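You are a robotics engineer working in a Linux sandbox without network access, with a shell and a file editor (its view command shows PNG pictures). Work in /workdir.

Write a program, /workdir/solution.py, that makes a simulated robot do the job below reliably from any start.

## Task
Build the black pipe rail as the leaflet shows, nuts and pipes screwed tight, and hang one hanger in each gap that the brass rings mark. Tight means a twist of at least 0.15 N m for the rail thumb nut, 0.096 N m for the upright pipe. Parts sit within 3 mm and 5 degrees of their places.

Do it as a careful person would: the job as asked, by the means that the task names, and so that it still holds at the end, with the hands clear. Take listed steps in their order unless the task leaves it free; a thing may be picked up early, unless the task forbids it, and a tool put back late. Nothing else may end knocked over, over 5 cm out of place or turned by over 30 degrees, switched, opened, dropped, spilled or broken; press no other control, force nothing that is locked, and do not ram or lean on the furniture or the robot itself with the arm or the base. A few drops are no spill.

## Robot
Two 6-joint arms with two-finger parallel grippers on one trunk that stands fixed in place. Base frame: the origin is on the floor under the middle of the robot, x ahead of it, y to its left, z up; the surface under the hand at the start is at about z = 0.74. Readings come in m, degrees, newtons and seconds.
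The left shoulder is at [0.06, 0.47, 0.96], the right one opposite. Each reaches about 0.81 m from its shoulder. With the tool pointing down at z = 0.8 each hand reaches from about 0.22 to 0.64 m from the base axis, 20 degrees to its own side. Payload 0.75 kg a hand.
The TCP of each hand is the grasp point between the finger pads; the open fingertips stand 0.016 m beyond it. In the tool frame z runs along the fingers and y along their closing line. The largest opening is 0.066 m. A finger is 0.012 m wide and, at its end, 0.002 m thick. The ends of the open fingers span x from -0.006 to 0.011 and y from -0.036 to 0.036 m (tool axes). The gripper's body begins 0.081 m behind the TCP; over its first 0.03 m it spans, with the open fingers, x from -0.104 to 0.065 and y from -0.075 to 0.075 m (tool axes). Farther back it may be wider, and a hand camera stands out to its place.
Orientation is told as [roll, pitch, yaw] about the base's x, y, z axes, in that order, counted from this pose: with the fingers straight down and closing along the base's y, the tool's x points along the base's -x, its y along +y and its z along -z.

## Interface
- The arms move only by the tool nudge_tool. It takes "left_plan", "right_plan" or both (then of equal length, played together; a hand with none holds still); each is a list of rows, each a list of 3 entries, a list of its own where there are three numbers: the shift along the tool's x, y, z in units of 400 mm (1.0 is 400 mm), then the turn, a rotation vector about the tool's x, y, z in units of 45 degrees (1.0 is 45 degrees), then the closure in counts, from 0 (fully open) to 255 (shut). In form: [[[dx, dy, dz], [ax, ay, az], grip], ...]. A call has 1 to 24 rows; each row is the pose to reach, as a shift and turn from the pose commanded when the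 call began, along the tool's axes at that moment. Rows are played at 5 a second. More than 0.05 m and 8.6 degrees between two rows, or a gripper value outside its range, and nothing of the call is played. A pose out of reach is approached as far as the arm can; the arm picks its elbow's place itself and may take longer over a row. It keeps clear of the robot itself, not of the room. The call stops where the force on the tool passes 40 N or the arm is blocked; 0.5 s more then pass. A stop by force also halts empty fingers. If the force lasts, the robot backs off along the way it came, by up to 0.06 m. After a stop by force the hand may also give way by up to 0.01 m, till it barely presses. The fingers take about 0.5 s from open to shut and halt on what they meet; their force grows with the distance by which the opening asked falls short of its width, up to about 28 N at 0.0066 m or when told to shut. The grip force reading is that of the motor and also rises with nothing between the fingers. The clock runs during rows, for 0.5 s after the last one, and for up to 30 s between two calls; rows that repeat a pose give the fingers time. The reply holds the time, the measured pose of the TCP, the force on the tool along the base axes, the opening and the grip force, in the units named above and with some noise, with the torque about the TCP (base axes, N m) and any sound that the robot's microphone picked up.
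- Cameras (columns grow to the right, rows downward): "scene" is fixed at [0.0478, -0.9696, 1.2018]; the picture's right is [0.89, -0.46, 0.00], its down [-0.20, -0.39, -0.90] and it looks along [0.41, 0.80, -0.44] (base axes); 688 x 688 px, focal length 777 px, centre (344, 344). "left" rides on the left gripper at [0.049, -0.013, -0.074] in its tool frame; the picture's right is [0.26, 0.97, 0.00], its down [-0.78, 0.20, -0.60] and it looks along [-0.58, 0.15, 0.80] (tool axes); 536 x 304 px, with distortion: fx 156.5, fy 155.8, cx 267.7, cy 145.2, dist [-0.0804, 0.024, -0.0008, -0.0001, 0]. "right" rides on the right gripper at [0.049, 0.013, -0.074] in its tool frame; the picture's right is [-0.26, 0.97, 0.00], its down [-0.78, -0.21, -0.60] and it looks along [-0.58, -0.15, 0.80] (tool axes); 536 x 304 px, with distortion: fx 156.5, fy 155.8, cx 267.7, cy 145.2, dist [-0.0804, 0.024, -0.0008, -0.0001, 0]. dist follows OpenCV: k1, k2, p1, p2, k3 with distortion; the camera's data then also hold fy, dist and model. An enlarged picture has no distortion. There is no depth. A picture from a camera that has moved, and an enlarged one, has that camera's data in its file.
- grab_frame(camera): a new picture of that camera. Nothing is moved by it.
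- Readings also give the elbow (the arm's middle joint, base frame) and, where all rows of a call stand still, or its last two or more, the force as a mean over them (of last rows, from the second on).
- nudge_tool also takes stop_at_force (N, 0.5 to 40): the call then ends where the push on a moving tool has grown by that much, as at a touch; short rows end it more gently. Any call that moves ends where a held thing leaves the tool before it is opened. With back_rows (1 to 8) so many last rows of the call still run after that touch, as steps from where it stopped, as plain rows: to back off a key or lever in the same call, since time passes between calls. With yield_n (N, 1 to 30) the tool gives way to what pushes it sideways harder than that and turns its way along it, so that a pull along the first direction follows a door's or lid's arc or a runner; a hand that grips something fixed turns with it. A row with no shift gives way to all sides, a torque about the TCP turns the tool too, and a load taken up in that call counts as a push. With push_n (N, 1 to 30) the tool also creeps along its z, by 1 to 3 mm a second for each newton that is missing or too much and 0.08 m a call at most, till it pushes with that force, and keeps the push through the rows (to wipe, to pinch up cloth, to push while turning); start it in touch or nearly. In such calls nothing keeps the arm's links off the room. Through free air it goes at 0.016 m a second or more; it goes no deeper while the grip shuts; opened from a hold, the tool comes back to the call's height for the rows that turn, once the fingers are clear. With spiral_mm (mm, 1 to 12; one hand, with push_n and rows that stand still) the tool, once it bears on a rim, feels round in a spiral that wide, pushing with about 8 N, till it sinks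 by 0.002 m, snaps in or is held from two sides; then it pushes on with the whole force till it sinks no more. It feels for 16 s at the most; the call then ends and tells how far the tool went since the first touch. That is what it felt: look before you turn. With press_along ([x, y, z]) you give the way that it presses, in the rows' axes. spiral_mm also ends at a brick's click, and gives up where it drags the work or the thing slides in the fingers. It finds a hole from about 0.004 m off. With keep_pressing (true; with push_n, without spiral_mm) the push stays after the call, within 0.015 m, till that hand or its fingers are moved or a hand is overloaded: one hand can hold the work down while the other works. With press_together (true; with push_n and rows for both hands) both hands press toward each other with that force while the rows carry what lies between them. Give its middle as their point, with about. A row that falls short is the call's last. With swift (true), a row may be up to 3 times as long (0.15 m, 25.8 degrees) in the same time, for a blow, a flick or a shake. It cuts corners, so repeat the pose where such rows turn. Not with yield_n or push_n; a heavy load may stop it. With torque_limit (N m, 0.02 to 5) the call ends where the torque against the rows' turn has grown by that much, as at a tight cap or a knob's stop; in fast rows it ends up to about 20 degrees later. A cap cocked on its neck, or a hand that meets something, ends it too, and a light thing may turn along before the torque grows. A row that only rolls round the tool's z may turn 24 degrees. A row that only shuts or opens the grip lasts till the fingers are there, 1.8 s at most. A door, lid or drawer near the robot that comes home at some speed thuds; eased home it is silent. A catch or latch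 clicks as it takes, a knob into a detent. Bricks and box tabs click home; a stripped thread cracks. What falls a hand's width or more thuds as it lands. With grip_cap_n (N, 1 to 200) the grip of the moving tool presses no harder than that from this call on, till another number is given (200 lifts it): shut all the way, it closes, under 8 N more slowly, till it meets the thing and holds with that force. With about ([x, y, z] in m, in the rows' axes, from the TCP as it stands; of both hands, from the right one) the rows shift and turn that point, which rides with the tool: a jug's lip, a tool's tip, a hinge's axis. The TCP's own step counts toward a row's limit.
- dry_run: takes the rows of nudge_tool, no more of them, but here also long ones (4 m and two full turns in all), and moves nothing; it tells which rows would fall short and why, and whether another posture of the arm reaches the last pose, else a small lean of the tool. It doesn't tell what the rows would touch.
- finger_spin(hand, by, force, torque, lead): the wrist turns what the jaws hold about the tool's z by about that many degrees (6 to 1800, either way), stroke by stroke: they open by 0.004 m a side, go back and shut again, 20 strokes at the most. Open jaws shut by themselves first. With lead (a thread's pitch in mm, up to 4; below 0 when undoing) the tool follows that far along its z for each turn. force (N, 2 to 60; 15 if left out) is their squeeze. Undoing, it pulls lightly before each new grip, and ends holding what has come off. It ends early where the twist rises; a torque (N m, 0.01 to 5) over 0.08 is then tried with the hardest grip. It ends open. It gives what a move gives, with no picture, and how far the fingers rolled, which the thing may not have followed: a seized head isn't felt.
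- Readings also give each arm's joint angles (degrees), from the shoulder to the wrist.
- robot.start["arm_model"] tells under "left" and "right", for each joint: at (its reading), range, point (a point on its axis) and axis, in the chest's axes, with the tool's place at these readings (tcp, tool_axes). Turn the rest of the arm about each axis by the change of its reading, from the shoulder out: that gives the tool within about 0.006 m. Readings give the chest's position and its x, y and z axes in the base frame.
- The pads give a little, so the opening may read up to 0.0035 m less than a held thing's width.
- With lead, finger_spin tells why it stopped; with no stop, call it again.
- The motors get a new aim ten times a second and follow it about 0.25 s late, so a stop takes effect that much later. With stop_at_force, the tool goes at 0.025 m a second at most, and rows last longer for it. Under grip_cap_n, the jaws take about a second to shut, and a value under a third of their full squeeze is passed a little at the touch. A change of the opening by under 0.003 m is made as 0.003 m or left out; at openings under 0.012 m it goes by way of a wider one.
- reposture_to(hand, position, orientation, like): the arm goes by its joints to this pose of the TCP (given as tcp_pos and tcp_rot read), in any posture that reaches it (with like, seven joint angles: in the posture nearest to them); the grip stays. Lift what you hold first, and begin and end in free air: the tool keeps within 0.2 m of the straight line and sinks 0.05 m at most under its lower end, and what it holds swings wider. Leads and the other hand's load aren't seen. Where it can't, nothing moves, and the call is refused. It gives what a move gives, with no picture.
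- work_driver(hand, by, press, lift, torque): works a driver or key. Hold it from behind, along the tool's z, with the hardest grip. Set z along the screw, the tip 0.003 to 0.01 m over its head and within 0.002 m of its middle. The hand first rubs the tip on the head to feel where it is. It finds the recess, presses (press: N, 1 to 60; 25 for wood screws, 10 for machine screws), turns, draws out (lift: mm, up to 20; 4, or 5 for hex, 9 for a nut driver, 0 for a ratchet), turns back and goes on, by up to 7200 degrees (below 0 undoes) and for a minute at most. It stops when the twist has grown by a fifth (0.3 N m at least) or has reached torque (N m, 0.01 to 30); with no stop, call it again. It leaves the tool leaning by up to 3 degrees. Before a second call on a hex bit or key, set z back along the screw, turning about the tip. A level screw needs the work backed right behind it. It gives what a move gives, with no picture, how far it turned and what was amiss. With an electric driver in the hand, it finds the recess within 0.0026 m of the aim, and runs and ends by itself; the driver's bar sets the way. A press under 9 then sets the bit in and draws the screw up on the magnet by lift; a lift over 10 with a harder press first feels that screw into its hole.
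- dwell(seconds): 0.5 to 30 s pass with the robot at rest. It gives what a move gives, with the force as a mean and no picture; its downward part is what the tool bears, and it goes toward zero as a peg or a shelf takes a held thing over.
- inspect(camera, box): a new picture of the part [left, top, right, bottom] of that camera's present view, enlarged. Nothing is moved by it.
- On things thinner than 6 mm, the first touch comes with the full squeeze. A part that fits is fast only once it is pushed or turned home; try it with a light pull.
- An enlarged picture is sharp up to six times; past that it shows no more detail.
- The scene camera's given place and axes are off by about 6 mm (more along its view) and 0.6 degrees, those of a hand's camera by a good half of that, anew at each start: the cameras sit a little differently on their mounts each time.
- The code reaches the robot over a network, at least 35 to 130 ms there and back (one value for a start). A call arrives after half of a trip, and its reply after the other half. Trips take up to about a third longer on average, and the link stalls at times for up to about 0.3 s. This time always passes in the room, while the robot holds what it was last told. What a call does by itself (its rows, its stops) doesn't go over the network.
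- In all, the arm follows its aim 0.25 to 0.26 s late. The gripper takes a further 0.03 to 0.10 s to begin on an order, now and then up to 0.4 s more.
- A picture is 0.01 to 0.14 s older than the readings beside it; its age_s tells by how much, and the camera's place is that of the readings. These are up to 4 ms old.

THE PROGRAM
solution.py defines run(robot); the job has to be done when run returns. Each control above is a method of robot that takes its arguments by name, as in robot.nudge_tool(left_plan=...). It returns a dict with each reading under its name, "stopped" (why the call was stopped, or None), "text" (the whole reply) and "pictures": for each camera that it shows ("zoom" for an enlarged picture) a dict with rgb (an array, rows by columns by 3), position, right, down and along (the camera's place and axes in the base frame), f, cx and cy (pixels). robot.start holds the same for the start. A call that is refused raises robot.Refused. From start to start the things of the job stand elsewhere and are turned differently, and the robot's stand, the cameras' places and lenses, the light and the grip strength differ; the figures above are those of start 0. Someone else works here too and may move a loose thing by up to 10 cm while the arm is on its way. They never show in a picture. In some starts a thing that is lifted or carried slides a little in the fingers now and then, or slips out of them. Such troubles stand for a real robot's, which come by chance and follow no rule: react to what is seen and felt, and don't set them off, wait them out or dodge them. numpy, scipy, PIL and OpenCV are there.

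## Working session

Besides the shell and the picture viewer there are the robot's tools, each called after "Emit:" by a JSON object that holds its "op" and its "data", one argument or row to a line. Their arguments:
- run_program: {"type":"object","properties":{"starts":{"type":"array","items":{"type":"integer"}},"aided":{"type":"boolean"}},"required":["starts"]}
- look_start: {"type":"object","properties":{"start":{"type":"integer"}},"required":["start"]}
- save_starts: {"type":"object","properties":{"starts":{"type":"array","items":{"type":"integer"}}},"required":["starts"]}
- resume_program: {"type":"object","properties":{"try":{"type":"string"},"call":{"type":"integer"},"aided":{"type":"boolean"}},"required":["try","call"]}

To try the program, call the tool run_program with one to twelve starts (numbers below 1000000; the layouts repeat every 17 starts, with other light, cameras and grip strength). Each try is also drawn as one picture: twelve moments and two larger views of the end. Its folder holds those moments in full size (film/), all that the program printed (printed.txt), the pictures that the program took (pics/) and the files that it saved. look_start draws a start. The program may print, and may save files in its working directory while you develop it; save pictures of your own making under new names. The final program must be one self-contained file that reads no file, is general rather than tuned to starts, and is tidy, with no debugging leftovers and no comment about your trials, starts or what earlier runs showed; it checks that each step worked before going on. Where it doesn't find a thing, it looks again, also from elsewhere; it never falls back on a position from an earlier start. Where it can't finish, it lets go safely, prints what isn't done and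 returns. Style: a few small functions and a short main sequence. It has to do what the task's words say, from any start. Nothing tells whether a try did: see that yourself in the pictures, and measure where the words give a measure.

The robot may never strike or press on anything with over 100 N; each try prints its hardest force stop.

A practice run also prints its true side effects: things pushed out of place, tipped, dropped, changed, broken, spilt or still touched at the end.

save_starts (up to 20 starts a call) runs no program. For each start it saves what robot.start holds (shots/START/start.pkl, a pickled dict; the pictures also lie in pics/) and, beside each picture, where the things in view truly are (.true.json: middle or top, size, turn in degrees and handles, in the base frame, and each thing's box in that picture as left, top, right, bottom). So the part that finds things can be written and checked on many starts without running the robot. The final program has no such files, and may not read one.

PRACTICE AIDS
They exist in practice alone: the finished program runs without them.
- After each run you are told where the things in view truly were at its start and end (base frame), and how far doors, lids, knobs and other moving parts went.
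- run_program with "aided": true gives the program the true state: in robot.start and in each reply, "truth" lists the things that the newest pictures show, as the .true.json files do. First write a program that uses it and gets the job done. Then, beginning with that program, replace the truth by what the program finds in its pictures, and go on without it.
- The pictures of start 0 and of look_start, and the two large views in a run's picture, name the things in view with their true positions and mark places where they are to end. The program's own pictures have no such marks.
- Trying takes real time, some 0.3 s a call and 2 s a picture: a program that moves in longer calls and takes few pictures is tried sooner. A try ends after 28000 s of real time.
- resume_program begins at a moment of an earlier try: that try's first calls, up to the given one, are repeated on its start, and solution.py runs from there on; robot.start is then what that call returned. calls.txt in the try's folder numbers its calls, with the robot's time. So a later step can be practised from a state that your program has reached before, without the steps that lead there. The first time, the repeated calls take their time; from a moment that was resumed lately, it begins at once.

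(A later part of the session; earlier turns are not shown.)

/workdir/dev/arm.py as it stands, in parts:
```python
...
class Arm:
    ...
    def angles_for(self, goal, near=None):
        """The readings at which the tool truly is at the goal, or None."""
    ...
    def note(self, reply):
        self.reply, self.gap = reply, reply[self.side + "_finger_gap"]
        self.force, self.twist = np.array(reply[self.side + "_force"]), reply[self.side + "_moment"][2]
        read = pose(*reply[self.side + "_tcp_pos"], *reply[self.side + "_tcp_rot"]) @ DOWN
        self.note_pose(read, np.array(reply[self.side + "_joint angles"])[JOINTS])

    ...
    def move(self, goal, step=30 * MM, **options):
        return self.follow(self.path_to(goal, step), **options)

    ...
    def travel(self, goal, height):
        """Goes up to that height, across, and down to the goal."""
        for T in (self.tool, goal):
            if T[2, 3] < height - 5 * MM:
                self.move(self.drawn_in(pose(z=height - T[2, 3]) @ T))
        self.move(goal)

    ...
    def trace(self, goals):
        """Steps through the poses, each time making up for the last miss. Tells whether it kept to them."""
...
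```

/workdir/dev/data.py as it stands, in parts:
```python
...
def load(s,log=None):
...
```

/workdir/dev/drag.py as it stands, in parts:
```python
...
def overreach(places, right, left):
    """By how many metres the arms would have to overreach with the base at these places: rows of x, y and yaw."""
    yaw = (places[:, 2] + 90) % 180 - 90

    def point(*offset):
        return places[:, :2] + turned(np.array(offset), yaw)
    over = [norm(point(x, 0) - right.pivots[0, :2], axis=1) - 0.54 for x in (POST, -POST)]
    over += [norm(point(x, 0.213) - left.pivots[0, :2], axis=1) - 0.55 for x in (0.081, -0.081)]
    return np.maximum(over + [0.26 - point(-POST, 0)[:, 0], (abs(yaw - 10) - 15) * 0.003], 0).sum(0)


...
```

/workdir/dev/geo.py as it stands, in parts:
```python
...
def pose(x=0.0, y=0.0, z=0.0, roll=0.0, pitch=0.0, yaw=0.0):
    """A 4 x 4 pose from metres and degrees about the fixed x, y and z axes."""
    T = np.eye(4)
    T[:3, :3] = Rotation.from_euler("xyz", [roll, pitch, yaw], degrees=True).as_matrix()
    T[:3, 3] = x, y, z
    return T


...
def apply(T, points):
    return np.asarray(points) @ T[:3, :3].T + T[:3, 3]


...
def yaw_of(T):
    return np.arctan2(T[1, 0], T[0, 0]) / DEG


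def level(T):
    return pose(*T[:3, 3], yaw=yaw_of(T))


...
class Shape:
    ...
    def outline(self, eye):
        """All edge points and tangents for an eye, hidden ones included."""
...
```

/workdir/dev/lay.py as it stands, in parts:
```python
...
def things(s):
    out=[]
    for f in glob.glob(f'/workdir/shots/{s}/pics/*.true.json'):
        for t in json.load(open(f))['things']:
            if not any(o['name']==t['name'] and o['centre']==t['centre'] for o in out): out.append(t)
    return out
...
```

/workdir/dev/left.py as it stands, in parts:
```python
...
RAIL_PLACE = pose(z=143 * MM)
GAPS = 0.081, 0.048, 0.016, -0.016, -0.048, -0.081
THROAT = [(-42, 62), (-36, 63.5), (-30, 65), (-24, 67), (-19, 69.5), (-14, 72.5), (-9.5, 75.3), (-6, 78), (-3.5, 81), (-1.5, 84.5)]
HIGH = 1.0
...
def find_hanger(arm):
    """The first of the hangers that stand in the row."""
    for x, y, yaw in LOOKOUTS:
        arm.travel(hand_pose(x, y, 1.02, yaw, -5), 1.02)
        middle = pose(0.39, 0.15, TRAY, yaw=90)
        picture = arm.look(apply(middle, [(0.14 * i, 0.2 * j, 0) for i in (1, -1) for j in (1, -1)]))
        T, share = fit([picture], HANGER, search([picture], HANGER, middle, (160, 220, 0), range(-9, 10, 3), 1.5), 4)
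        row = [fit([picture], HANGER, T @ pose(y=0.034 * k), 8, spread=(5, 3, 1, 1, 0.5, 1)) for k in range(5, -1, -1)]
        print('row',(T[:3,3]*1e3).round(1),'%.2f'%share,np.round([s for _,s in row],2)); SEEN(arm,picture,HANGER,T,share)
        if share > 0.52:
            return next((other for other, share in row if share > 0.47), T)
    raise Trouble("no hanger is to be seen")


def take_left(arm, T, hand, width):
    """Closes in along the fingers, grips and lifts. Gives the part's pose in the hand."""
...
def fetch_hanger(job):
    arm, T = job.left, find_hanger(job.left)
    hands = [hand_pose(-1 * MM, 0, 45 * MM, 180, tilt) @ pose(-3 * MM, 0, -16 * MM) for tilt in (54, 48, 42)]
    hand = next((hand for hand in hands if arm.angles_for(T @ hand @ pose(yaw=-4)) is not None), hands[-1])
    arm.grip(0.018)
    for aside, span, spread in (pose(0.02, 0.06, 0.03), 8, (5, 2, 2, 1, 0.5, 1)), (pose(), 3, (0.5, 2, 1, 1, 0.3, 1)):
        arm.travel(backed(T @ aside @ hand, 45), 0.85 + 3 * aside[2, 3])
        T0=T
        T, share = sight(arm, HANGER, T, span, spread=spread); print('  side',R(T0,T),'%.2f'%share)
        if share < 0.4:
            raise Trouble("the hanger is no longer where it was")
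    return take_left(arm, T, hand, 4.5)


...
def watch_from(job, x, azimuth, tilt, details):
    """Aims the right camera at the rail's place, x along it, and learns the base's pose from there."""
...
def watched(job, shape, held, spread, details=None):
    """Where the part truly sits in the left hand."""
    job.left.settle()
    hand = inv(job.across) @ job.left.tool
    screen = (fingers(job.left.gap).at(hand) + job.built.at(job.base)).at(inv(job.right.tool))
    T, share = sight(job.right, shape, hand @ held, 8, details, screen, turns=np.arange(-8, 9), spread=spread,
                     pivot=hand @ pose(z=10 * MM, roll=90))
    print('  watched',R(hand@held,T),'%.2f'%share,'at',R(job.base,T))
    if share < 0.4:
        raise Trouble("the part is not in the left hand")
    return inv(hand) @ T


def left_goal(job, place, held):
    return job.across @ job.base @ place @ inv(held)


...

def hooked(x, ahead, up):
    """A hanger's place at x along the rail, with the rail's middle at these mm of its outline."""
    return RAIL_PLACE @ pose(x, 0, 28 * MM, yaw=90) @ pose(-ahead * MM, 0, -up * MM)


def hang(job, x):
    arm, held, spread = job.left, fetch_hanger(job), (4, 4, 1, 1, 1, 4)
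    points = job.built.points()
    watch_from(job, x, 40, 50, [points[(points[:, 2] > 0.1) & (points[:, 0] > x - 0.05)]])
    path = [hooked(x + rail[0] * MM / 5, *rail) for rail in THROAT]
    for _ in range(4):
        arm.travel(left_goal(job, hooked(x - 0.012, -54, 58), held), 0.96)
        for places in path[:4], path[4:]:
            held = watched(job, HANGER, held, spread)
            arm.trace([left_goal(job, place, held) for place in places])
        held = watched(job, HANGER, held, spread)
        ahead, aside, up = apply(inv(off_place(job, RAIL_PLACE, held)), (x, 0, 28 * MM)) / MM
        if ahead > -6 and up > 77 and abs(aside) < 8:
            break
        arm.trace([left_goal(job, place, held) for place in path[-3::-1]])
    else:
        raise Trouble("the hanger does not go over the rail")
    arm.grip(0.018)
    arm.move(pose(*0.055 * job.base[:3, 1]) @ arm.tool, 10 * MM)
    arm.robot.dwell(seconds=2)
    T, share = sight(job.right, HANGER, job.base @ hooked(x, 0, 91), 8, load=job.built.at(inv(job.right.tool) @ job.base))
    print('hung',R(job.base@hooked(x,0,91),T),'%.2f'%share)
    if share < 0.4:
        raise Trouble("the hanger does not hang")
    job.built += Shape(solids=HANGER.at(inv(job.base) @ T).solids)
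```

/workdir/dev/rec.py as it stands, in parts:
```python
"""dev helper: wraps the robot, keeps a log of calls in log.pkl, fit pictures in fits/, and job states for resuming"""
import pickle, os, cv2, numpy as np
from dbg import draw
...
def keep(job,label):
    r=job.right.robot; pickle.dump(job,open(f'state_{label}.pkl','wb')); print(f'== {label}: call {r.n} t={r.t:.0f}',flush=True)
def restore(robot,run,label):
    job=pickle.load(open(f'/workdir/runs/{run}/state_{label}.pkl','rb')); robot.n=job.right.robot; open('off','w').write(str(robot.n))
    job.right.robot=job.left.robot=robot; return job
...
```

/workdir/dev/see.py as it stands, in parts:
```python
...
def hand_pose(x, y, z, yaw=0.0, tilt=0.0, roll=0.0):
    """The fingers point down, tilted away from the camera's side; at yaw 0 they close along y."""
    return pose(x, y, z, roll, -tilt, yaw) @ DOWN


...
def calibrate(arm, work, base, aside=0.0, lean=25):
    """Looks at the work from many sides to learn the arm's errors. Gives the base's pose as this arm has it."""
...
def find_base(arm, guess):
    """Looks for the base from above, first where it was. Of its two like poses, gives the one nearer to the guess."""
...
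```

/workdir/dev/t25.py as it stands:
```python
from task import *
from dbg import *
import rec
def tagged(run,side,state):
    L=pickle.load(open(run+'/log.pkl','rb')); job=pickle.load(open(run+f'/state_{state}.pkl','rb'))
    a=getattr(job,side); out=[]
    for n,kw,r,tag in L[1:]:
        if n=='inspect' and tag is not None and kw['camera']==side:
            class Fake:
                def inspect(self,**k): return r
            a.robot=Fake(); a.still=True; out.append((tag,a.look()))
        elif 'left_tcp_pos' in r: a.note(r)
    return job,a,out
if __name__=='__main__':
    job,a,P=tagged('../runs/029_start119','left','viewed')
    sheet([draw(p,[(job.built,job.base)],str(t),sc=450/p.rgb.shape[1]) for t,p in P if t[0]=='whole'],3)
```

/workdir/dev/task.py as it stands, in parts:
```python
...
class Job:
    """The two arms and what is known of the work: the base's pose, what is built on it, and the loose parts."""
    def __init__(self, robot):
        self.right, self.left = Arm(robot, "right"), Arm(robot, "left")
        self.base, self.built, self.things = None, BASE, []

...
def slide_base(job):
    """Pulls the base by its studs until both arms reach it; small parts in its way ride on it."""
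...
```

Emit:
{"op": "resume_program", "data": {
  "try": "036_start119",
  "call": 1664
}}

```text
start 119: the program ran to its end; ended at 2735 s after 355 calls; force stops 0; side effects: none; picture: runs/037_start119/film.png
truly, at the start (base frame, m): oak base middle [0.408, -0.157, 0.761], turned -91.0 degrees; pipe flange middle [0.372, -0.4, 0.752], turned -90.0 degrees; brass collar middle [0.436, -0.395, 0.754], turned 93.0 degrees; pipe flange middle [0.372, -0.492, 0.752], turned -90.0 degrees; brass collar middle [0.47, -0.459, 0.754], turned -47.0 degrees; oak brace middle [0.42, -0.564, 0.763], turned 0.0 degrees; top rail middle [0.38, 0.282, 0.763], turned 164.0 degrees; small hanger middle [0.298, 0.15, 0.796], turned -4.0 degrees; small hanger middle [0.332, 0.148, 0.796], turned -4.0 degrees; small hanger middle [0.366, 0.146, 0.796], turned -4.0 degrees; small hanger middle [0.4, 0.143, 0.796], turned -4.0 degrees; small hanger middle [0.434, 0.141, 0.796], turned -4.0 degrees; small hanger middle [0.468, 0.138, 0.796], turned -4.0 degrees; rail thumb nut middle [0.295, -0.381, 0.754], turned -90.0 degrees; rail thumb nut middle [0.275, -0.273, 0.75], turned 144.0 degrees; upright pipe middle [0.535, -0.4, 0.819], turned -90.0 degrees
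truly, at the end (base frame, m): oak base middle [0.373, -0.207, 0.761], turned -153.0 degrees; pipe flange middle [0.484, -0.149, 0.77], turned 27.0 degrees; brass collar middle [0.485, -0.149, 0.789], turned 119.0 degrees; pipe flange middle [0.261, -0.263, 0.77], turned 27.0 degrees; brass collar middle [0.261, -0.264, 0.789], turned -5.0 degrees; oak brace middle [0.373, -0.208, 0.804], turned 27.0 degrees; top rail middle [0.372, -0.206, 0.924], turned -153.0 degrees; small hanger middle [0.445, -0.17, 0.894], turned 27.0 degrees; small hanger middle [0.415, -0.185, 0.894], turned 27.0 degrees; small hanger middle [0.388, -0.199, 0.894], turned 27.0 degrees; small hanger middle [0.359, -0.214, 0.894], turned 27.0 degrees; small hanger middle [0.324, -0.231, 0.894], turned 24.0 degrees; small hanger middle [0.301, -0.244, 0.894], turned 27.0 degrees; rail thumb nut middle [0.249, -0.239, 0.777], turned 165.0 degrees; rail thumb nut middle [0.471, -0.124, 0.777], turned -53.0 degrees; upright pipe middle [0.484, -0.149, 0.842], turned -62.0 degrees
== end: call 2019 t=2734
```

```bash
cd /workdir; cat runs/037*/out.txt
```

```text
row [361.1 142.8 745.6] 0.89 [0.09 0.12 0.3  0.65 0.74 0.86]
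  side [ 0.6 -1.1 -0.3  0.2  0.   0. ] 0.68
  side [ 1.2 -0.3  0.4 -0.3  0.   0.2] 0.60
 1.0,0.3; 0.7,0.1; 0.7,0.9; 0.7,0.0; 0.6,0.4;  lifted 0.0045 [ 2.9 -2.2 -6.4]
  watch [0.3 0.2 0.2 0.  0.  0.2] 0.80
  watched [ 3.7 -0.6 -1.1 -0.1 -5.9 -0. ] 0.79 at [ 64.1  51.7 120.3   3.9  -3.4  89.5]
 0.7,1.0; 4.0,8.4 0.8,0.1; 0.8,1.1; 1.6,0.2;  watched [-0.3 -0.  -0.  -0.1  0.   0. ] 0.84 at [ 78.4  23.4 104.2  -0.2  -0.2  90.4]
 0.2,0.4; 1.0,1.1; 2.1,0.6 1.3,0.1; 1.6,0.0; 1.3,0.0; 0.5,0.6;  watched [ 0.1  0.2 -0.1  0.1  0.   0. ] 0.88 at [81.1  1.1 87.2 -0.   0.1 89.9]
hung [-1.8 -0.4  0.7 -0.3  0.3 -0.5] 0.86
== h81: call 1713 t=2386
row [431.2 136.7 742.6] 0.71 [0.31 0.17 0.67 0.95 0.7  0.7 ]
  side [ 1.6 -2.   1.3  0.5  0.1 -0.5] 0.63
  side [-2.6  0.1  0.4 -0.3  0.   0. ] 0.58
 3.2,1.8 0.2,0.1; 2.4,0.2 1.5,1.4; 1.1,0.7; 0.5,0.3; 1.2,0.9;  lifted 0.0045 [ 6.4 -3.1 -5.7]
  watch [-0.7 -0.6  0.1  0.   0.  -0.2] 0.71
  watched [ 6.8 -0.4 -0.3 -0.6 -1.3  0.1] 0.71 at [ 34.9  54.6 118.9  -0.1  -0.6  90.3]
 8.4,6.3 1.3,0.1; 0.6,0.4; 1.1,0.9; 0.4,0.7;  watched [-0.3 -0.3 -0.1 -0.2 -0.1  0. ] 0.80 at [ 43.5  23.3 104.7   0.1   0.   90. ]
 1.5,0.0; 1.6,0.1; 0.5,0.1; 0.8,0.4; 1.0,0.5; 0.7,1.1;  watched [ 0.3  0.5  0.1  0.1  0.1 -0.2] 0.85 at [47.8  1.9 85.6  0.1  0.2 90.1]
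hung [-2.8  0.   0.7 -0.2  1.5  0. ] 0.83
== h48: call 1763 t=2440
row [398.2 138.3 742.3] 0.73 [0.11 0.3  0.17 0.1  0.95 0.73]
  side [ 1.1 -1.6  1.5 -0.3 -0.2 -0.2] 0.63
  side [-2.6  0.1  0.2  0.1  0.   0.2] 0.59
 0.7,0.5; 0.8,0.0; 0.9,0.5; 0.2,0.4; 0.2,0.7;  lifted 0.0045 [ 7.1 -3.4 -6.2]
  watch [ 0. -0. -0.  0.  0. -0.] 0.67
  watched [ 6.9 -1.1  0.2 -0.7 -4.1  0.6] 0.75 at [  4.6  53.6 122.8   1.4  -2.5  90.6]
 8.5,3.7 1.3,4.3 0.4,4.1 1.8,3.3; 1.2,8.5 1.3,0.3; 0.9,0.4; 1.1,0.6;  watched [-0.1  0.1  0.  -0.1 -0.1 -0.1] 0.84 at [ 12.3  24.5 103.2   0.1  -0.4  90.2]
 0.8,1.8; 0.8,0.4; 0.3,0.2; 0.5,0.2; 0.7,1.3; 0.6,2.1 0.6,0.0;  watched [-0.5  0.3  0.4  0.1  0.1 -0.1] 0.85 at [16.   0.2 87.2  0.1  0.1 89.7]
hung [-0.7 -0.2  0.9  0.   0.3 -0.1] 0.82
== h16: call 1815 t=2496
row [379.1  23.1 744. ] 0.00 [0.29 0.04 0.29 0.   0.   0.  ]
row [440.9  11.  744. ] 0.02 [0.   0.   0.   0.   0.   0.02]
row [399.9 138.9 742.8] 0.69 [0.13 0.39 0.19 0.16 0.13 0.7 ]
  side [-2.9 -0.9  0.7  0.2  0.1 -0.2] 0.59
  side [-0.   0.9  0.2 -0.3  0.   0. ] 0.60
 0.9,0.1; 1.2,0.2; 1.3,0.3; 1.6,0.2; 0.6,0.0;  lifted 0.0045 [ 6.3 -3.5 -5.9]
  watch [-0.4  0.3 -0.1  0.   0.   0. ] 0.74
  watched [10.  -0.7  1.1 -0.7 -7.3  1. ] 0.82 at [-29.3  54.3 126.    4.1  -4.8  90.8]
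 7.9,2.1 1.3,2.0 2.5,4.1 2.5,3.2; 0.6,0.8; 2.7,0.5 2.4,0.2 1.4,0.7; 2.2,0.8 0.7,0.1;  watched [-0.2  0.3  0.  -0.1  0.1 -0.2] 0.80 at [-20.3  23.3 104.2   0.2   0.3  89.9]
 1.5,0.4; 1.7,1.5; 0.5,1.2; 0.5,0.2; 0.2,0.0; 0.4,0.7;  watched [-0.2  0.3  0.5  0.1 -0.1 -0.1] 0.87 at [-16.4   0.6  87.9   0.2   0.2  90.1]
hung [-0.4 -1.   1.2 -0.2  0.  -1. ] 0.83
== h-16: call 1874 t=2566
row [377.5   9.4 744. ] 0.00 [0.25 0.1  0.   0.   0.   0.  ]
row [442.3  27.6 743.8] 0.06 [0.   0.   0.   0.   0.   0.02]
row [435.3 137.3 742.9] 0.71 [0.4  0.17 0.19 0.12 0.17 0.7 ]
  side [-1.9  0.1  1.1  0.6  0.2 -0.4] 0.64
  side [1.3 0.2 0.1 0.1 0.  0.1] 0.58
 1.2,0.0; 1.2,0.3; 0.9,0.1; 0.6,0.6; 1.0,0.5;  lifted 0.0045 [ 6.8 -2.7 -6.9]
  watch [ 0.2 -0.1  0.2  0.   0.   0. ] 0.74
  watched [ 5.1 -1.4  0.5 -0.9 -5.6  0.3] 0.81 at [-61.3  53.5 122.4   2.7  -4.   90. ]
 7.5,1.5 1.1,1.3; 4.5,6.6 1.2,0.1; 0.5,0.3; 0.5,0.3;  watched [ 0.  -0.3 -0.3 -0.1 -0.2  0.1] 0.82 at [-52.5  23.3 104.3   0.2  -0.4  90.3]
 0.5,0.7; 1.3,1.3; 0.9,0.6; 0.6,0.4; 0.8,0.9; 0.6,0.4;  watched [-0.3  0.4  0.3  0.2  0.1 -0.2] 0.85 at [-48.7   0.3  87.1   0.1   0.4  90. ]
hung [-0.8  0.3  1.3 -0.2  0.   0.2] 0.80
== h-48: call 1929 t=2633
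row [379.1  38.2 744. ] 0.00 [0.3  0.08 0.38 0.   0.   0.03]
row [441.1  13.9 744.1] 0.03 [0.   0.   0.   0.   0.   0.01]
row [471.4 132.1 743. ] 0.59 [0.14 0.17 0.15 0.16 0.19 0.59]
  side [-0.1  0.7  0.8  0.4 -0.2  0.4] 0.58
  side [-0.   0.4  0.2  0.4 -0.   0.6] 0.60
 0.5,0.0; 1.9,1.5 1.0,1.5; 0.7,1.7; 1.2,0.1; 0.2,0.1;  lifted 0.0045 [ 8.4 -3.6 -6.8]
  watch [-0.4  0.2  0.2  0.  -0.   0.1] 0.55
  watched [ 5.8 -0.7  1.3 -0.6 -5.5  0.4] 0.78 at [-99.1  51.1 124.8   2.7  -3.2  89.8]
 4.7,1.8 0.5,0.3; 3.5,6.7 0.9,0.2; 2.5,0.7 1.9,0.5 1.3,0.8; 2.1,0.0 0.6,0.2;  watched [ 0.3 -0.6 -0.4 -0.2 -0.4  0. ] 0.76 at [-86.1  22.5 104.7  -0.4  -0.2  89.9]
 1.6,0.9; 1.4,0.7; 1.7,0.0; 0.5,0.6; 0.2,0.3; 0.6,0.3;  watched [-0.1  0.3 -0.2  0.3  0.4 -0.5] 0.88 at [-81.7   0.8  86.1   0.3   0.8  89.6]
hung [-2.3 -0.8  0.8 -0.2  1.2 -0.2] 0.83
== h-81: call 1988 t=2701
  watch [-0.2 -1.  -0.2  0.   0.  -0.1] 0.68
rail sits [-0.1 -0.   0.1 -0.3  0.2  0.1] 0.71
[-0.3  2.3  0.9  0.5 -0.   0.7]
  watch [-0.3  1.   0.  -0.  -0.  -0.3] 0.65
rail sits [-0.   0.1 -0.   0.   0.2  0.1] 0.73
== end: call 2019 t=2734
```

```bash
cd /workdir; cat dev/t27.py; cat > dev/t34.py <<'E'
from left import *
import pickle
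job=pickle.load(open('/workdir/runs/037_start119/state_end.pkl','rb'))
L,Rr=job.left,job.right
print(L.pivots.round(3),L.limits)
L.errors[:]=0
def elbow(base,x,tilt):
    hand=hand_pose(-1*MM,0,45*MM,180,tilt)@pose(-3*MM,0,-16*MM)
    a=L.angles_for(base@hooked(x,0,85)@hand)
    b=L.angles_for(base@hooked(x,-54,58)@hand)
    return (a[2],b[4],b[3]) if a is not None and b is not None else (0,0,0)
for yaw in (0,10,20,30):
  print('yaw',yaw)
  for y in np.arange(-.13,-.231,-.02):
    row=''
    for x in np.arange(.36,.43,.02):
        B=pose(x,y,.761,yaw=yaw); e=[elbow(B,g,54) for g in(.081,-.081)]
        d=max(norm(apply(B,(g,.174,0))[:2]-L.pivots[0,:2]) for g in(.081,-.081))
        r=max(norm(apply(B,(g,0,0))[:2]-Rr.pivots[0,:2]) for g in(.125,-.125))
        row+=' | e%2.0f w%2.0f L%3.0f R%3.0f n%3.0f'%(min(e[0][0],e[1][0]),min(e[0][1],e[1][1]),d*1e3,r*1e3,apply(B,(-.125,0,0))[0]*1e3)
    print('%.2f'%y,row)
E
cd dev; python t34.py
```

```text
from t25 import *
from lay import things
job=pickle.load(open('../runs/029_start119/state_viewed.pkl','rb')); a=job.left
def ik(a,T,seeds=((30,80,0,60),(30,80,60,60),(30,80,-60,60),(0,120,80,60),(0,120,-80,60))):
    out=[]
    for s in seeds:
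        w=apply(T,[0,0,-.2]); near=np.array([a.heading(w)*a.axes[0,2],*s,0.]); near[5]=yaw_of(inv(a.chain(near)[0])@T)*np.sign(a.axes[5]@a.rest_tool[:3,2])
        q=a.angles_for(T,near)
        if q is not None and not any(abs(q-o).max()<1 for o in out): out.append(q)
    return out
if __name__=='__main__':
  for s in range(17):
    T=things(s); H=sorted([t for t in T if t['name']=='small hanger'],key=lambda t:t['centre'][0]); r=[t for t in T if t['name']=='top rail']
    print(s,'rail',r and (r[0]['centre'],r[0]['yaw']),'h',H[0]['centre'][:2],H[-1]['centre'][:2],H[0]['yaw'],len(H))
    if s in(0,2,5,9,13):
      for h in (H[0],H[-1]):
        print('   hanger',[q.round().astype(int).tolist() for q in ik(a,hand_pose(*h['centre'][:2],.805,h['yaw']-90,60))],a.angles_for(hand_pose(*h['centre'][:2],.805,h['yaw']-90,60)) is not None)
      for y in(0,180):
        if r: print('   rail',[q.round().astype(int).tolist() for q in ik(a,pose(*r[0]['centre'][:2],.772,yaw=(r[0]['yaw']+90)%180-90)@pose(roll=-45)@pose(yaw=y)@DOWN)])
  for x in(.081,-.081):
    for tilt in(50,60,70): print('hang',x,tilt,[q.round().astype(int).tolist() for q in ik(a,job.base@hand_pose(x,.012,.145,-90,tilt))])
  for tilt in(40,50,60):
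    for y in(0,180): print('place',tilt,y,[q.round().astype(int).tolist() for q in ik(a,job.base@pose(0.016,0,.17)@pose(roll=-tilt)@pose(yaw=y)@DOWN)])
[[0.06  0.47  0.912]
 [0.06  0.47  0.96 ]
 [0.195 0.255 1.13 ]
 [0.302 0.086 1.145]
 [0.355 0.002 1.153]
 [0.353 0.004 1.048]] [[-175.  175.]
 [-104.   70.]
 [   2.  178.]
 [-175.  175.]
 [-105.  126.]
 [-175.  175.]]
yaw 0
-0.13  | e47 w25 L572 R544 n235 | e38 w28 L585 R560 n255 | e 0 w 0 L599 R576 n275 | e 0 w 0 L613 R592 n295
-0.15  | e36 w25 L587 R532 n235 | e 0 w 0 L600 R548 n255 | e 0 w 0 L613 R565 n275 | e 0 w 0 L627 R581 n295
-0.17  | e 0 w 0 L602 R520 n235 | e 0 w 0 L615 R537 n255 | e 0 w 0 L628 R553 n275 | e 0 w 0 L642 R570 n295
-0.19  | e 0 w 0 L618 R509 n235 | e 0 w 0 L630 R526 n255 | e 0 w 0 L643 R543 n275 | e 0 w 0 L656 R560 n295
-0.21  | e 0 w 0 L633 R498 n235 | e 0 w 0 L646 R515 n255 | e 0 w 0 L658 R533 n275 | e 0 w 0 L671 R550 n295
-0.23  | e 0 w 0 L650 R488 n235 | e 0 w 0 L661 R506 n255 | e 0 w 0 L674 R523 n275 | e 0 w 0 L686 R541 n295
yaw 10
-0.13  | e62 w13 L542 R557 n237 | e56 w15 L555 R572 n257 | e49 w17 L569 R588 n277 | e39 w19 L583 R604 n297
-0.15  | e55 w13 L558 R544 n237 | e48 w15 L571 R560 n257 | e39 w17 L584 R576 n277 | e24 w20 L597 R592 n297
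-0.17  | e46 w14 L573 R532 n237 | e37 w16 L586 R548 n257 | e 0 w 0 L599 R564 n277 | e 0 w 0 L612 R580 n297
-0.19  | e33 w15 L589 R520 n237 | e 0 w 0 L602 R536 n257 | e 0 w 0 L614 R553 n277 | e 0 w 0 L627 R570 n297
-0.21  | e 0 w 0 L606 R508 n237 | e 0 w 0 L617 R525 n257 | e 0 w 0 L630 R542 n277 | e 0 w 0 L642 R559 n297
-0.23  | e 0 w 0 L622 R498 n237 | e 0 w 0 L634 R515 n257 | e 0 w 0 L645 R532 n277 | e 0 w 0 L658 R550 n297
yaw 20
-0.13  | e72 w 5 L517 R566 n243 | e67 w 6 L530 R581 n263 | e62 w 7 L543 R597 n283 | e55 w 9 L556 R612 n303
-0.15  | e66 w 7 L533 R553 n243 | e60 w 8 L545 R568 n263 | e54 w 9 L558 R584 n283 | e47 w11 L571 R600 n303
-0.17  | e59 w10 L549 R540 n243 | e53 w10 L561 R556 n263 | e46 w12 L573 R572 n283 | e36 w13 L586 R588 n303
-0.19  | e50 w12 L566 R528 n243 | e43 w13 L577 R544 n263 | e34 w14 L589 R560 n283 | e 0 w 0 L601 R576 n303
-0.21  | e39 w16 L582 R516 n243 | e29 w16 L594 R532 n263 | e 0 w 0 L605 R549 n283 | e 0 w 0 L617 R565 n303
-0.23  | e 0 w 0 L599 R504 n243 | e 0 w 0 L610 R521 n263 | e 0 w 0 L621 R538 n283 | e 0 w 0 L633 R555 n303
yaw 30
-0.13  | e74 w 7 L510 R573 n252 | e72 w 9 L516 R588 n272 | e70 w11 L523 R603 n292 | e65 w12 L534 R618 n312
-0.15  | e67 w 8 L529 R560 n252 | e65 w10 L535 R574 n272 | e62 w12 L542 R589 n292 | e59 w15 L549 R605 n312
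-0.17  | e59 w10 L549 R546 n252 | e56 w12 L554 R561 n272 | e53 w14 L561 R577 n292 | e49 w16 L567 R592 n312
-0.19  | e49 w12 L568 R533 n252 | e46 w14 L573 R548 n272 | e41 w16 L579 R564 n292 | e36 w19 L586 R580 n312
-0.21  | e35 w15 L587 R520 n252 | e30 w17 L593 R536 n272 | e 0 w 0 L598 R552 n292 | e 0 w 0 L605 R569 n312
-0.23  | e 0 w 0 L607 R508 n252 | e 0 w 0 L612 R524 n272 | e 0 w 0 L618 R541 n292 | e 0 w 0 L624 R558 n312
```

```bash
cd /workdir/dev; cat lay.py | head -30; python - <<'E'
from lay import things
import numpy as np
for s in range(17):
    T=things(s)
    P=[t['centre'][:2] for t in T if t['name']=='upright pipe']
    N=np.array([(0.277,-0.273),(0.503,-0.167)])
    print(s,P,[round(float(np.linalg.norm(N-p,axis=1).min()),3) for p in P],'nuts',[t['centre'] for t in T if 'nut' in t['name']])
E
```

```text
import json,glob,numpy as np,pickle
def things(s):
    out=[]
    for f in glob.glob(f'/workdir/shots/{s}/pics/*.true.json'):
        for t in json.load(open(f))['things']:
            if not any(o['name']==t['name'] and o['centre']==t['centre'] for o in out): out.append(t)
    return out
if __name__=='__main__':
  import cv2
  W=360; ims=[]
  for s in range(17):
    T=things(s); im=np.full((420,240,3),255,np.uint8)
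    P=lambda x,y:(int((x-0.1)*400),int((0.42-y)*400))
    cv2.circle(im,P(0.06,-0.47),int(.565*400),(0,0,255),1); cv2.circle(im,P(0.06,0.47),int(.565*400),(255,0,0),1)
    for t in T:
        c=t['centre']; a=np.radians(t['yaw']); R=np.array([[np.cos(a),-np.sin(a)],[np.sin(a),np.cos(a)]])
        if t['name'] in('oak base','oak brace','top rail','small hanger'):
            pts=np.array([P(*(R@(np.array(t['size'][:2])*k/2)+c[:2])) for k in ([1,1],[1,-1],[-1,-1],[-1,1])])
            cv2.polylines(im,[pts],True,(0,90,160),1)
        else: cv2.circle(im,P(*c[:2]),int(t['size'][0]*200),(0,0,0),1)
        if t['name']=='oak brace':
            pts=np.array([P(*(R@np.array(k)+c[:2])) for k in ([.16,.21],[.16,-.04],[-.16,-.04],[-.16,.21])]); cv2.polylines(im,[pts],True,(150,150,150),1)
    cv2.putText(im,str(s),(3,14),0,.5,(0,0,0)); cv2.rectangle(im,(0,0),(239,419),(0,0,0),1); cv2.line(im,P(.19,.42),P(.19,-.7),(200,200,200))
    ims.append(im)
    b=[t for t in T if t['name']=='oak base'][0]; h=[t for t in T if t['name']=='small hanger']; br=[t for t in T if t['name']=='oak brace']
    a=np.radians(b['yaw']); d=np.array([np.cos(a),np.sin(a)])*.125; c=np.array(b['centre'][:2])
    print(s,b['centre'][:2],b['yaw'],np.round([np.linalg.norm(c+k*d-[.06,-.47]) for k in(1,-1)],3),'hang',np.round(np.mean([t['centre'][:2] for t in h],0),3) if h else None,h[0]['yaw'] if h else None,'brace',br[0]['centre'][:2] if br else None)
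  ims.append(ims[0]*0)
  cv2.imwrite('/workdir/tmp/a.png',np.vstack([np.hstack(ims[k:k+6]) for k in (0,6,12)]))
0 [[0.535, -0.4]] [0.235] nuts [[0.295, -0.381, 0.754], [0.275, -0.273, 0.75]]
1 [[0.585, -0.4]] [0.247] nuts [[0.345, -0.381, 0.754], [0.325, -0.461, 0.754]]
2 [[0.585, -0.4]] [0.247] nuts [[0.329, -0.34, 0.752], [0.345, -0.424, 0.754]]
3 [[0.575, -0.354]] [0.2] nuts [[0.324, -0.217, 0.75], [0.335, -0.378, 0.754]]
4 [[0.535, -0.35]] [0.186] nuts [[0.295, -0.331, 0.754], [0.295, -0.374, 0.754]]
5 [[0.544, -0.362]] [0.199] nuts [[0.286, -0.323, 0.754], [0.303, -0.374, 0.754]]
6 [[0.573, -0.401]] [0.244] nuts [[0.333, -0.387, 0.754], [0.334, -0.43, 0.754]]
7 [[0.598, -0.357]] [0.212] nuts [[0.325, -0.219, 0.75], [0.358, -0.375, 0.754]]
8 [[0.527, -0.405]] [0.239] nuts [[0.287, -0.388, 0.754], [0.287, -0.431, 0.754]]
9 [[0.489, -0.344]] [0.178] nuts [[0.223, -0.252, 0.75], [0.231, -0.344, 0.754]]
10 [[0.535, -0.45]] [0.285] nuts [[0.295, -0.381, 0.75], [0.297, -0.331, 0.75]]
11 [[0.49, -0.362]] [0.195] nuts [[0.251, -0.333, 0.754], [0.249, -0.376, 0.754]]
12 [[0.535, -0.4]] [0.235] nuts [[0.295, -0.381, 0.754], [0.276, -0.293, 0.75]]
13 [[0.502, -0.355]] [0.188] nuts [[0.262, -0.334, 0.754], [0.256, -0.288, 0.75]]
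14 [[0.544, -0.339]] [0.177] nuts [[0.304, -0.328, 0.754], [0.271, -0.218, 0.75]]
15 [[0.531, -0.34]] [0.175] nuts [[0.272, -0.422, 0.754], [0.294, -0.382, 0.754]]
16 [[0.481, -0.457]] [0.275] nuts [[0.243, -0.421, 0.754], [0.226, -0.324, 0.75]]
```

```bash
cd /workdir; grep -H "^survey" runs/0{18,19,20,21,22,23}*/out.txt runs/0{18,19,20,21,22,23}*/printed.txt 2>/dev/null | cut -c6-220 | head -30; ls runs | tr '\n' ' '; du -sh runs; df -h . | tail -1
```

```text
022_start119/out.txt:survey b(417,-566) c(435,-397) c(468,-461) f(370,-401) f(370,-493) n(274,-274) n(268,-327) n(293,-512) n(293,-382) p(534,-493) p(534,-403)
022_start123/out.txt:survey b(415,-515) c(485,-363) c(432,-383) f(367,-445) f(367,-352) n(291,-243) n(291,-333) n(289,-462) n(291,-376) p(532,-354) p(531,-444)
021_start119/printed.txt:survey b(416,-566,757) f(369,-494,743) f(369,-402,744) c(467,-461,742) c(433,-397,743) n(292,-511,742) p(533,-492,745) p(534,-404,744) n(292,-383,743) n(267,-328,740)
021_start121/printed.txt:survey b(467,-563,755) f(419,-491,741) f(419,-399,741) c(502,-454,740) n(342,-423,741) n(346,-491,741) p(584,-398,743) p(584,-489,743) c(532,-403,740) n(346,-276,738)
021_start123/printed.txt:survey b(413,-517,756) f(366,-445,741) p(529,-444,740) c(484,-363,740) c(432,-383,740) n(289,-462,741) n(290,-376,743) n(289,-246,741) f(367,-353,742) n(290,-333,743) p(532,-354,743)
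002_start0 003_start0 004_start0 004_start13 004_start4 005_start4 006_start13 007_start13 008_start4 009_start4 010_start0 011_start13 012_start0 012_start13 012_start4 013_start0 013_start13 013_start4 014_start13 015_start0 016_start100 016_start101 016_start102 016_start103 016_start104 016_start105 016_start106 016_start107 016_start108 017_start109 017_start110 017_start111 017_start112 017_start113 017_start114 017_start115 017_start116 018_start118 018_start124 018_start125 018_start126 019_start119 019_start123 019_start126 020_start119 020_start121 020_start123 021_start119 021_start121 021_start123 022_start119 022_start123 023_start119 024_start119 025_start119 026_start119 027_start119 028_start119 029_start119 030_start119 031_start119 032_start119 033_start119 034_start119 035_start119 036_start119 037_start119 1.8G	runs
/dev/vda        252G  4.2G   78G   6% /
```

```bash
cd /workdir; python - <<'E'
s=open('dev/left.py').read()
s=s.replace("THROAT = [(-42, 62),","THROAT = [(-54, 58), (-42, 62),")
s=s.replace("middle = pose(0.39, 0.15, TRAY, yaw=90)","middle = pose(0.39, 0.17, TRAY, yaw=90)").replace("(160, 220, 0)","(110, 220, 0)")
s=s.replace("    arm, T = job.left, find_hanger(job.left)\n","    arm, T = job.left, find_hanger(job.left) if job.next_hanger is None else job.next_hanger\n    job.next_hanger = None\n")
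s=s.replace("    return take_left(arm, T, hand, 4.5)","    job.next_hanger = level(T) @ pose(y=-0.034)\n    return take_left(arm, T, hand, 4.5)")
s=s.replace("turns=np.arange(-8, 9), spread=spread","turns=np.arange(-14, 15), spread=spread")
a=s.index("def hooked"); b=s.index("        held = watched(job, HANGER, held, spread)\n        ahead")
s=s[:a]+'''def hooked(x, ahead, up, lean=0):
    """A hanger's place at x along the rail, with the rail's middle at these mm of its outline."""
    return RAIL_PLACE @ pose(x, 0, 28 * MM, pitch=lean, yaw=90) @ pose(-ahead * MM, 0, -up * MM)


def threading(job, x, held):
    """The hanger's places on its way over the rail, leaning as far as the elbow and the wrist need to stay bent."""
    def path(lean):
        return [hooked(x + ahead * MM / 5, ahead, up, lean) for ahead, up in THROAT]

    def ease(lean):
        first, last = (job.left.angles_for(left_goal(job, path(lean)[k], held)) for k in (0, -1))
        return -np.inf if first is None or last is None else min(last[2] - 42, 2 * (first[4] - 12), 0) - 0.3 * abs(lean)
    lean=max(range(-10, 21, 5), key=ease); print('  lean',lean,round(ease(lean),1))
    return path(max(range(-10, 21, 5), key=ease))


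def hang(job, x):
    arm, held, spread = job.left, fetch_hanger(job), (4, 4, 1, 1, 1, 4)
    points = job.built.points()
    watch_from(job, x, 40, 50, [points[(points[:, 2] > 0.1) & (points[:, 0] > x - 0.05)]])
    for _ in range(4):
        arm.travel(left_goal(job, threading(job, x, held)[0], held), 0.96)
        held = watched(job, HANGER, held, spread)
        path = threading(job, x, held)
        arm.trace([left_goal(job, place, held) for place in path[:5]])
        held = watched(job, HANGER, held, spread)
        arm.trace([left_goal(job, place, held) for place in path[5:]])
'''+s[b:]
open('dev/left.py','w').write(s)
s=open('dev/drag.py').read()
s=s.replace("- 0.54 for x in (POST","- 0.543 for x in (POST").replace("point(x, 0.213) - left.pivots[0, :2], axis=1) - 0.55","point(x, 0.174) - left.pivots[0, :2], axis=1) - 0.583").replace("(abs(yaw - 10) - 15) * 0.003","(abs(yaw - 20) - 10) * 0.003")
open('dev/drag.py','w').write(s)
s=open('dev/task.py').read()
s=s.replace("self.base, self.built, self.things = None, BASE, []","self.base, self.built, self.things, self.next_hanger = None, BASE, [], None")
open('dev/task.py','w').write(s)
s=open('dev/rec.py').read()
s=s.replace("t={r.t:.0f}',flush","t={r.t:.0f} cpu={time.process_time():.0f} {time.strftime(\"%H:%M\")}',flush").replace("import pickle, os,","import time, pickle, os,")
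open('dev/rec.py','w').write(s)
E
cat > dev/main.py <<'E'
from left import *

# ---------------------------------------------------------------- the whole job


def ready_base(job):
    job.left.move(hand_pose(0.3, 0.3, 1.05))
    job.base = calibrate(job.right, BASE, find_base(job.right, pose(0.42, -0.15, TABLE + BOARD, yaw=90)))
    slide_base(job)
    job.base = job.base @ pose(yaw=180 * (job.base[0, 0] < 0))
    print('base',job.base[:3,3].round(3),round(yaw_of(job.base)))


def ready_left(job):
    job.right.travel(hand_pose(0.3, -0.5, 1.05), 1.05)
    job.across = calibrate(job.left, job.built, job.base, 0.25, 40) @ inv(job.base)


ENDS = 1, -1
STEPS = ([("base", ready_base)] + [("flange", fit_flange, end) for end in ENDS]
         + [("thumb nut", fit_nut, end, side) for end in ENDS for side in ENDS]
         + [("pipe", fit_pipe, end) for end in ENDS] + [("collar", fit_collar, end) for end in ENDS]
         + [("brace", fit_brace), ("left", ready_left), ("rail", fit_rail), ("rail", straighten_rail)] + [("hanger", hang, x) for x in GAPS] + [("rail", straighten_rail)])
E
cat > dev/go.py <<'E'
from exp import wrap, say
from rec import keep, restore
from main import *
def go(robot,run=None,k=0,last=99):
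    if run: job=restore(robot,run,'%02d'%(k-1)); job.right.note(robot.start); job.left.note(robot.start)
    else: job=Job(robot)
    for i in range(k,min(last+1,len(STEPS))):
        name,f,*args=STEPS[i]; print('>>',i,name,args); f(job,*args); keep(job,'%02d'%i)
E
cat > solution.py <<'E'
import sys; sys.path.insert(0,'/workdir/dev')
from go import *
@wrap
def run(robot): go(robot)
E
cd dev; python -c "import go; print([(i,s[0]) for i,s in enumerate(go.STEPS)])"
```

```text
[(0, 'base'), (1, 'flange'), (2, 'flange'), (3, 'thumb nut'), (4, 'thumb nut'), (5, 'thumb nut'), (6, 'thumb nut'), (7, 'pipe'), (8, 'pipe'), (9, 'collar'), (10, 'collar'), (11, 'brace'), (12, 'left'), (13, 'rail'), (14, 'rail'), (15, 'hanger'), (16, 'hanger'), (17, 'hanger'), (18, 'hanger'), (19, 'hanger'), (20, 'hanger'), (21, 'rail')]
```

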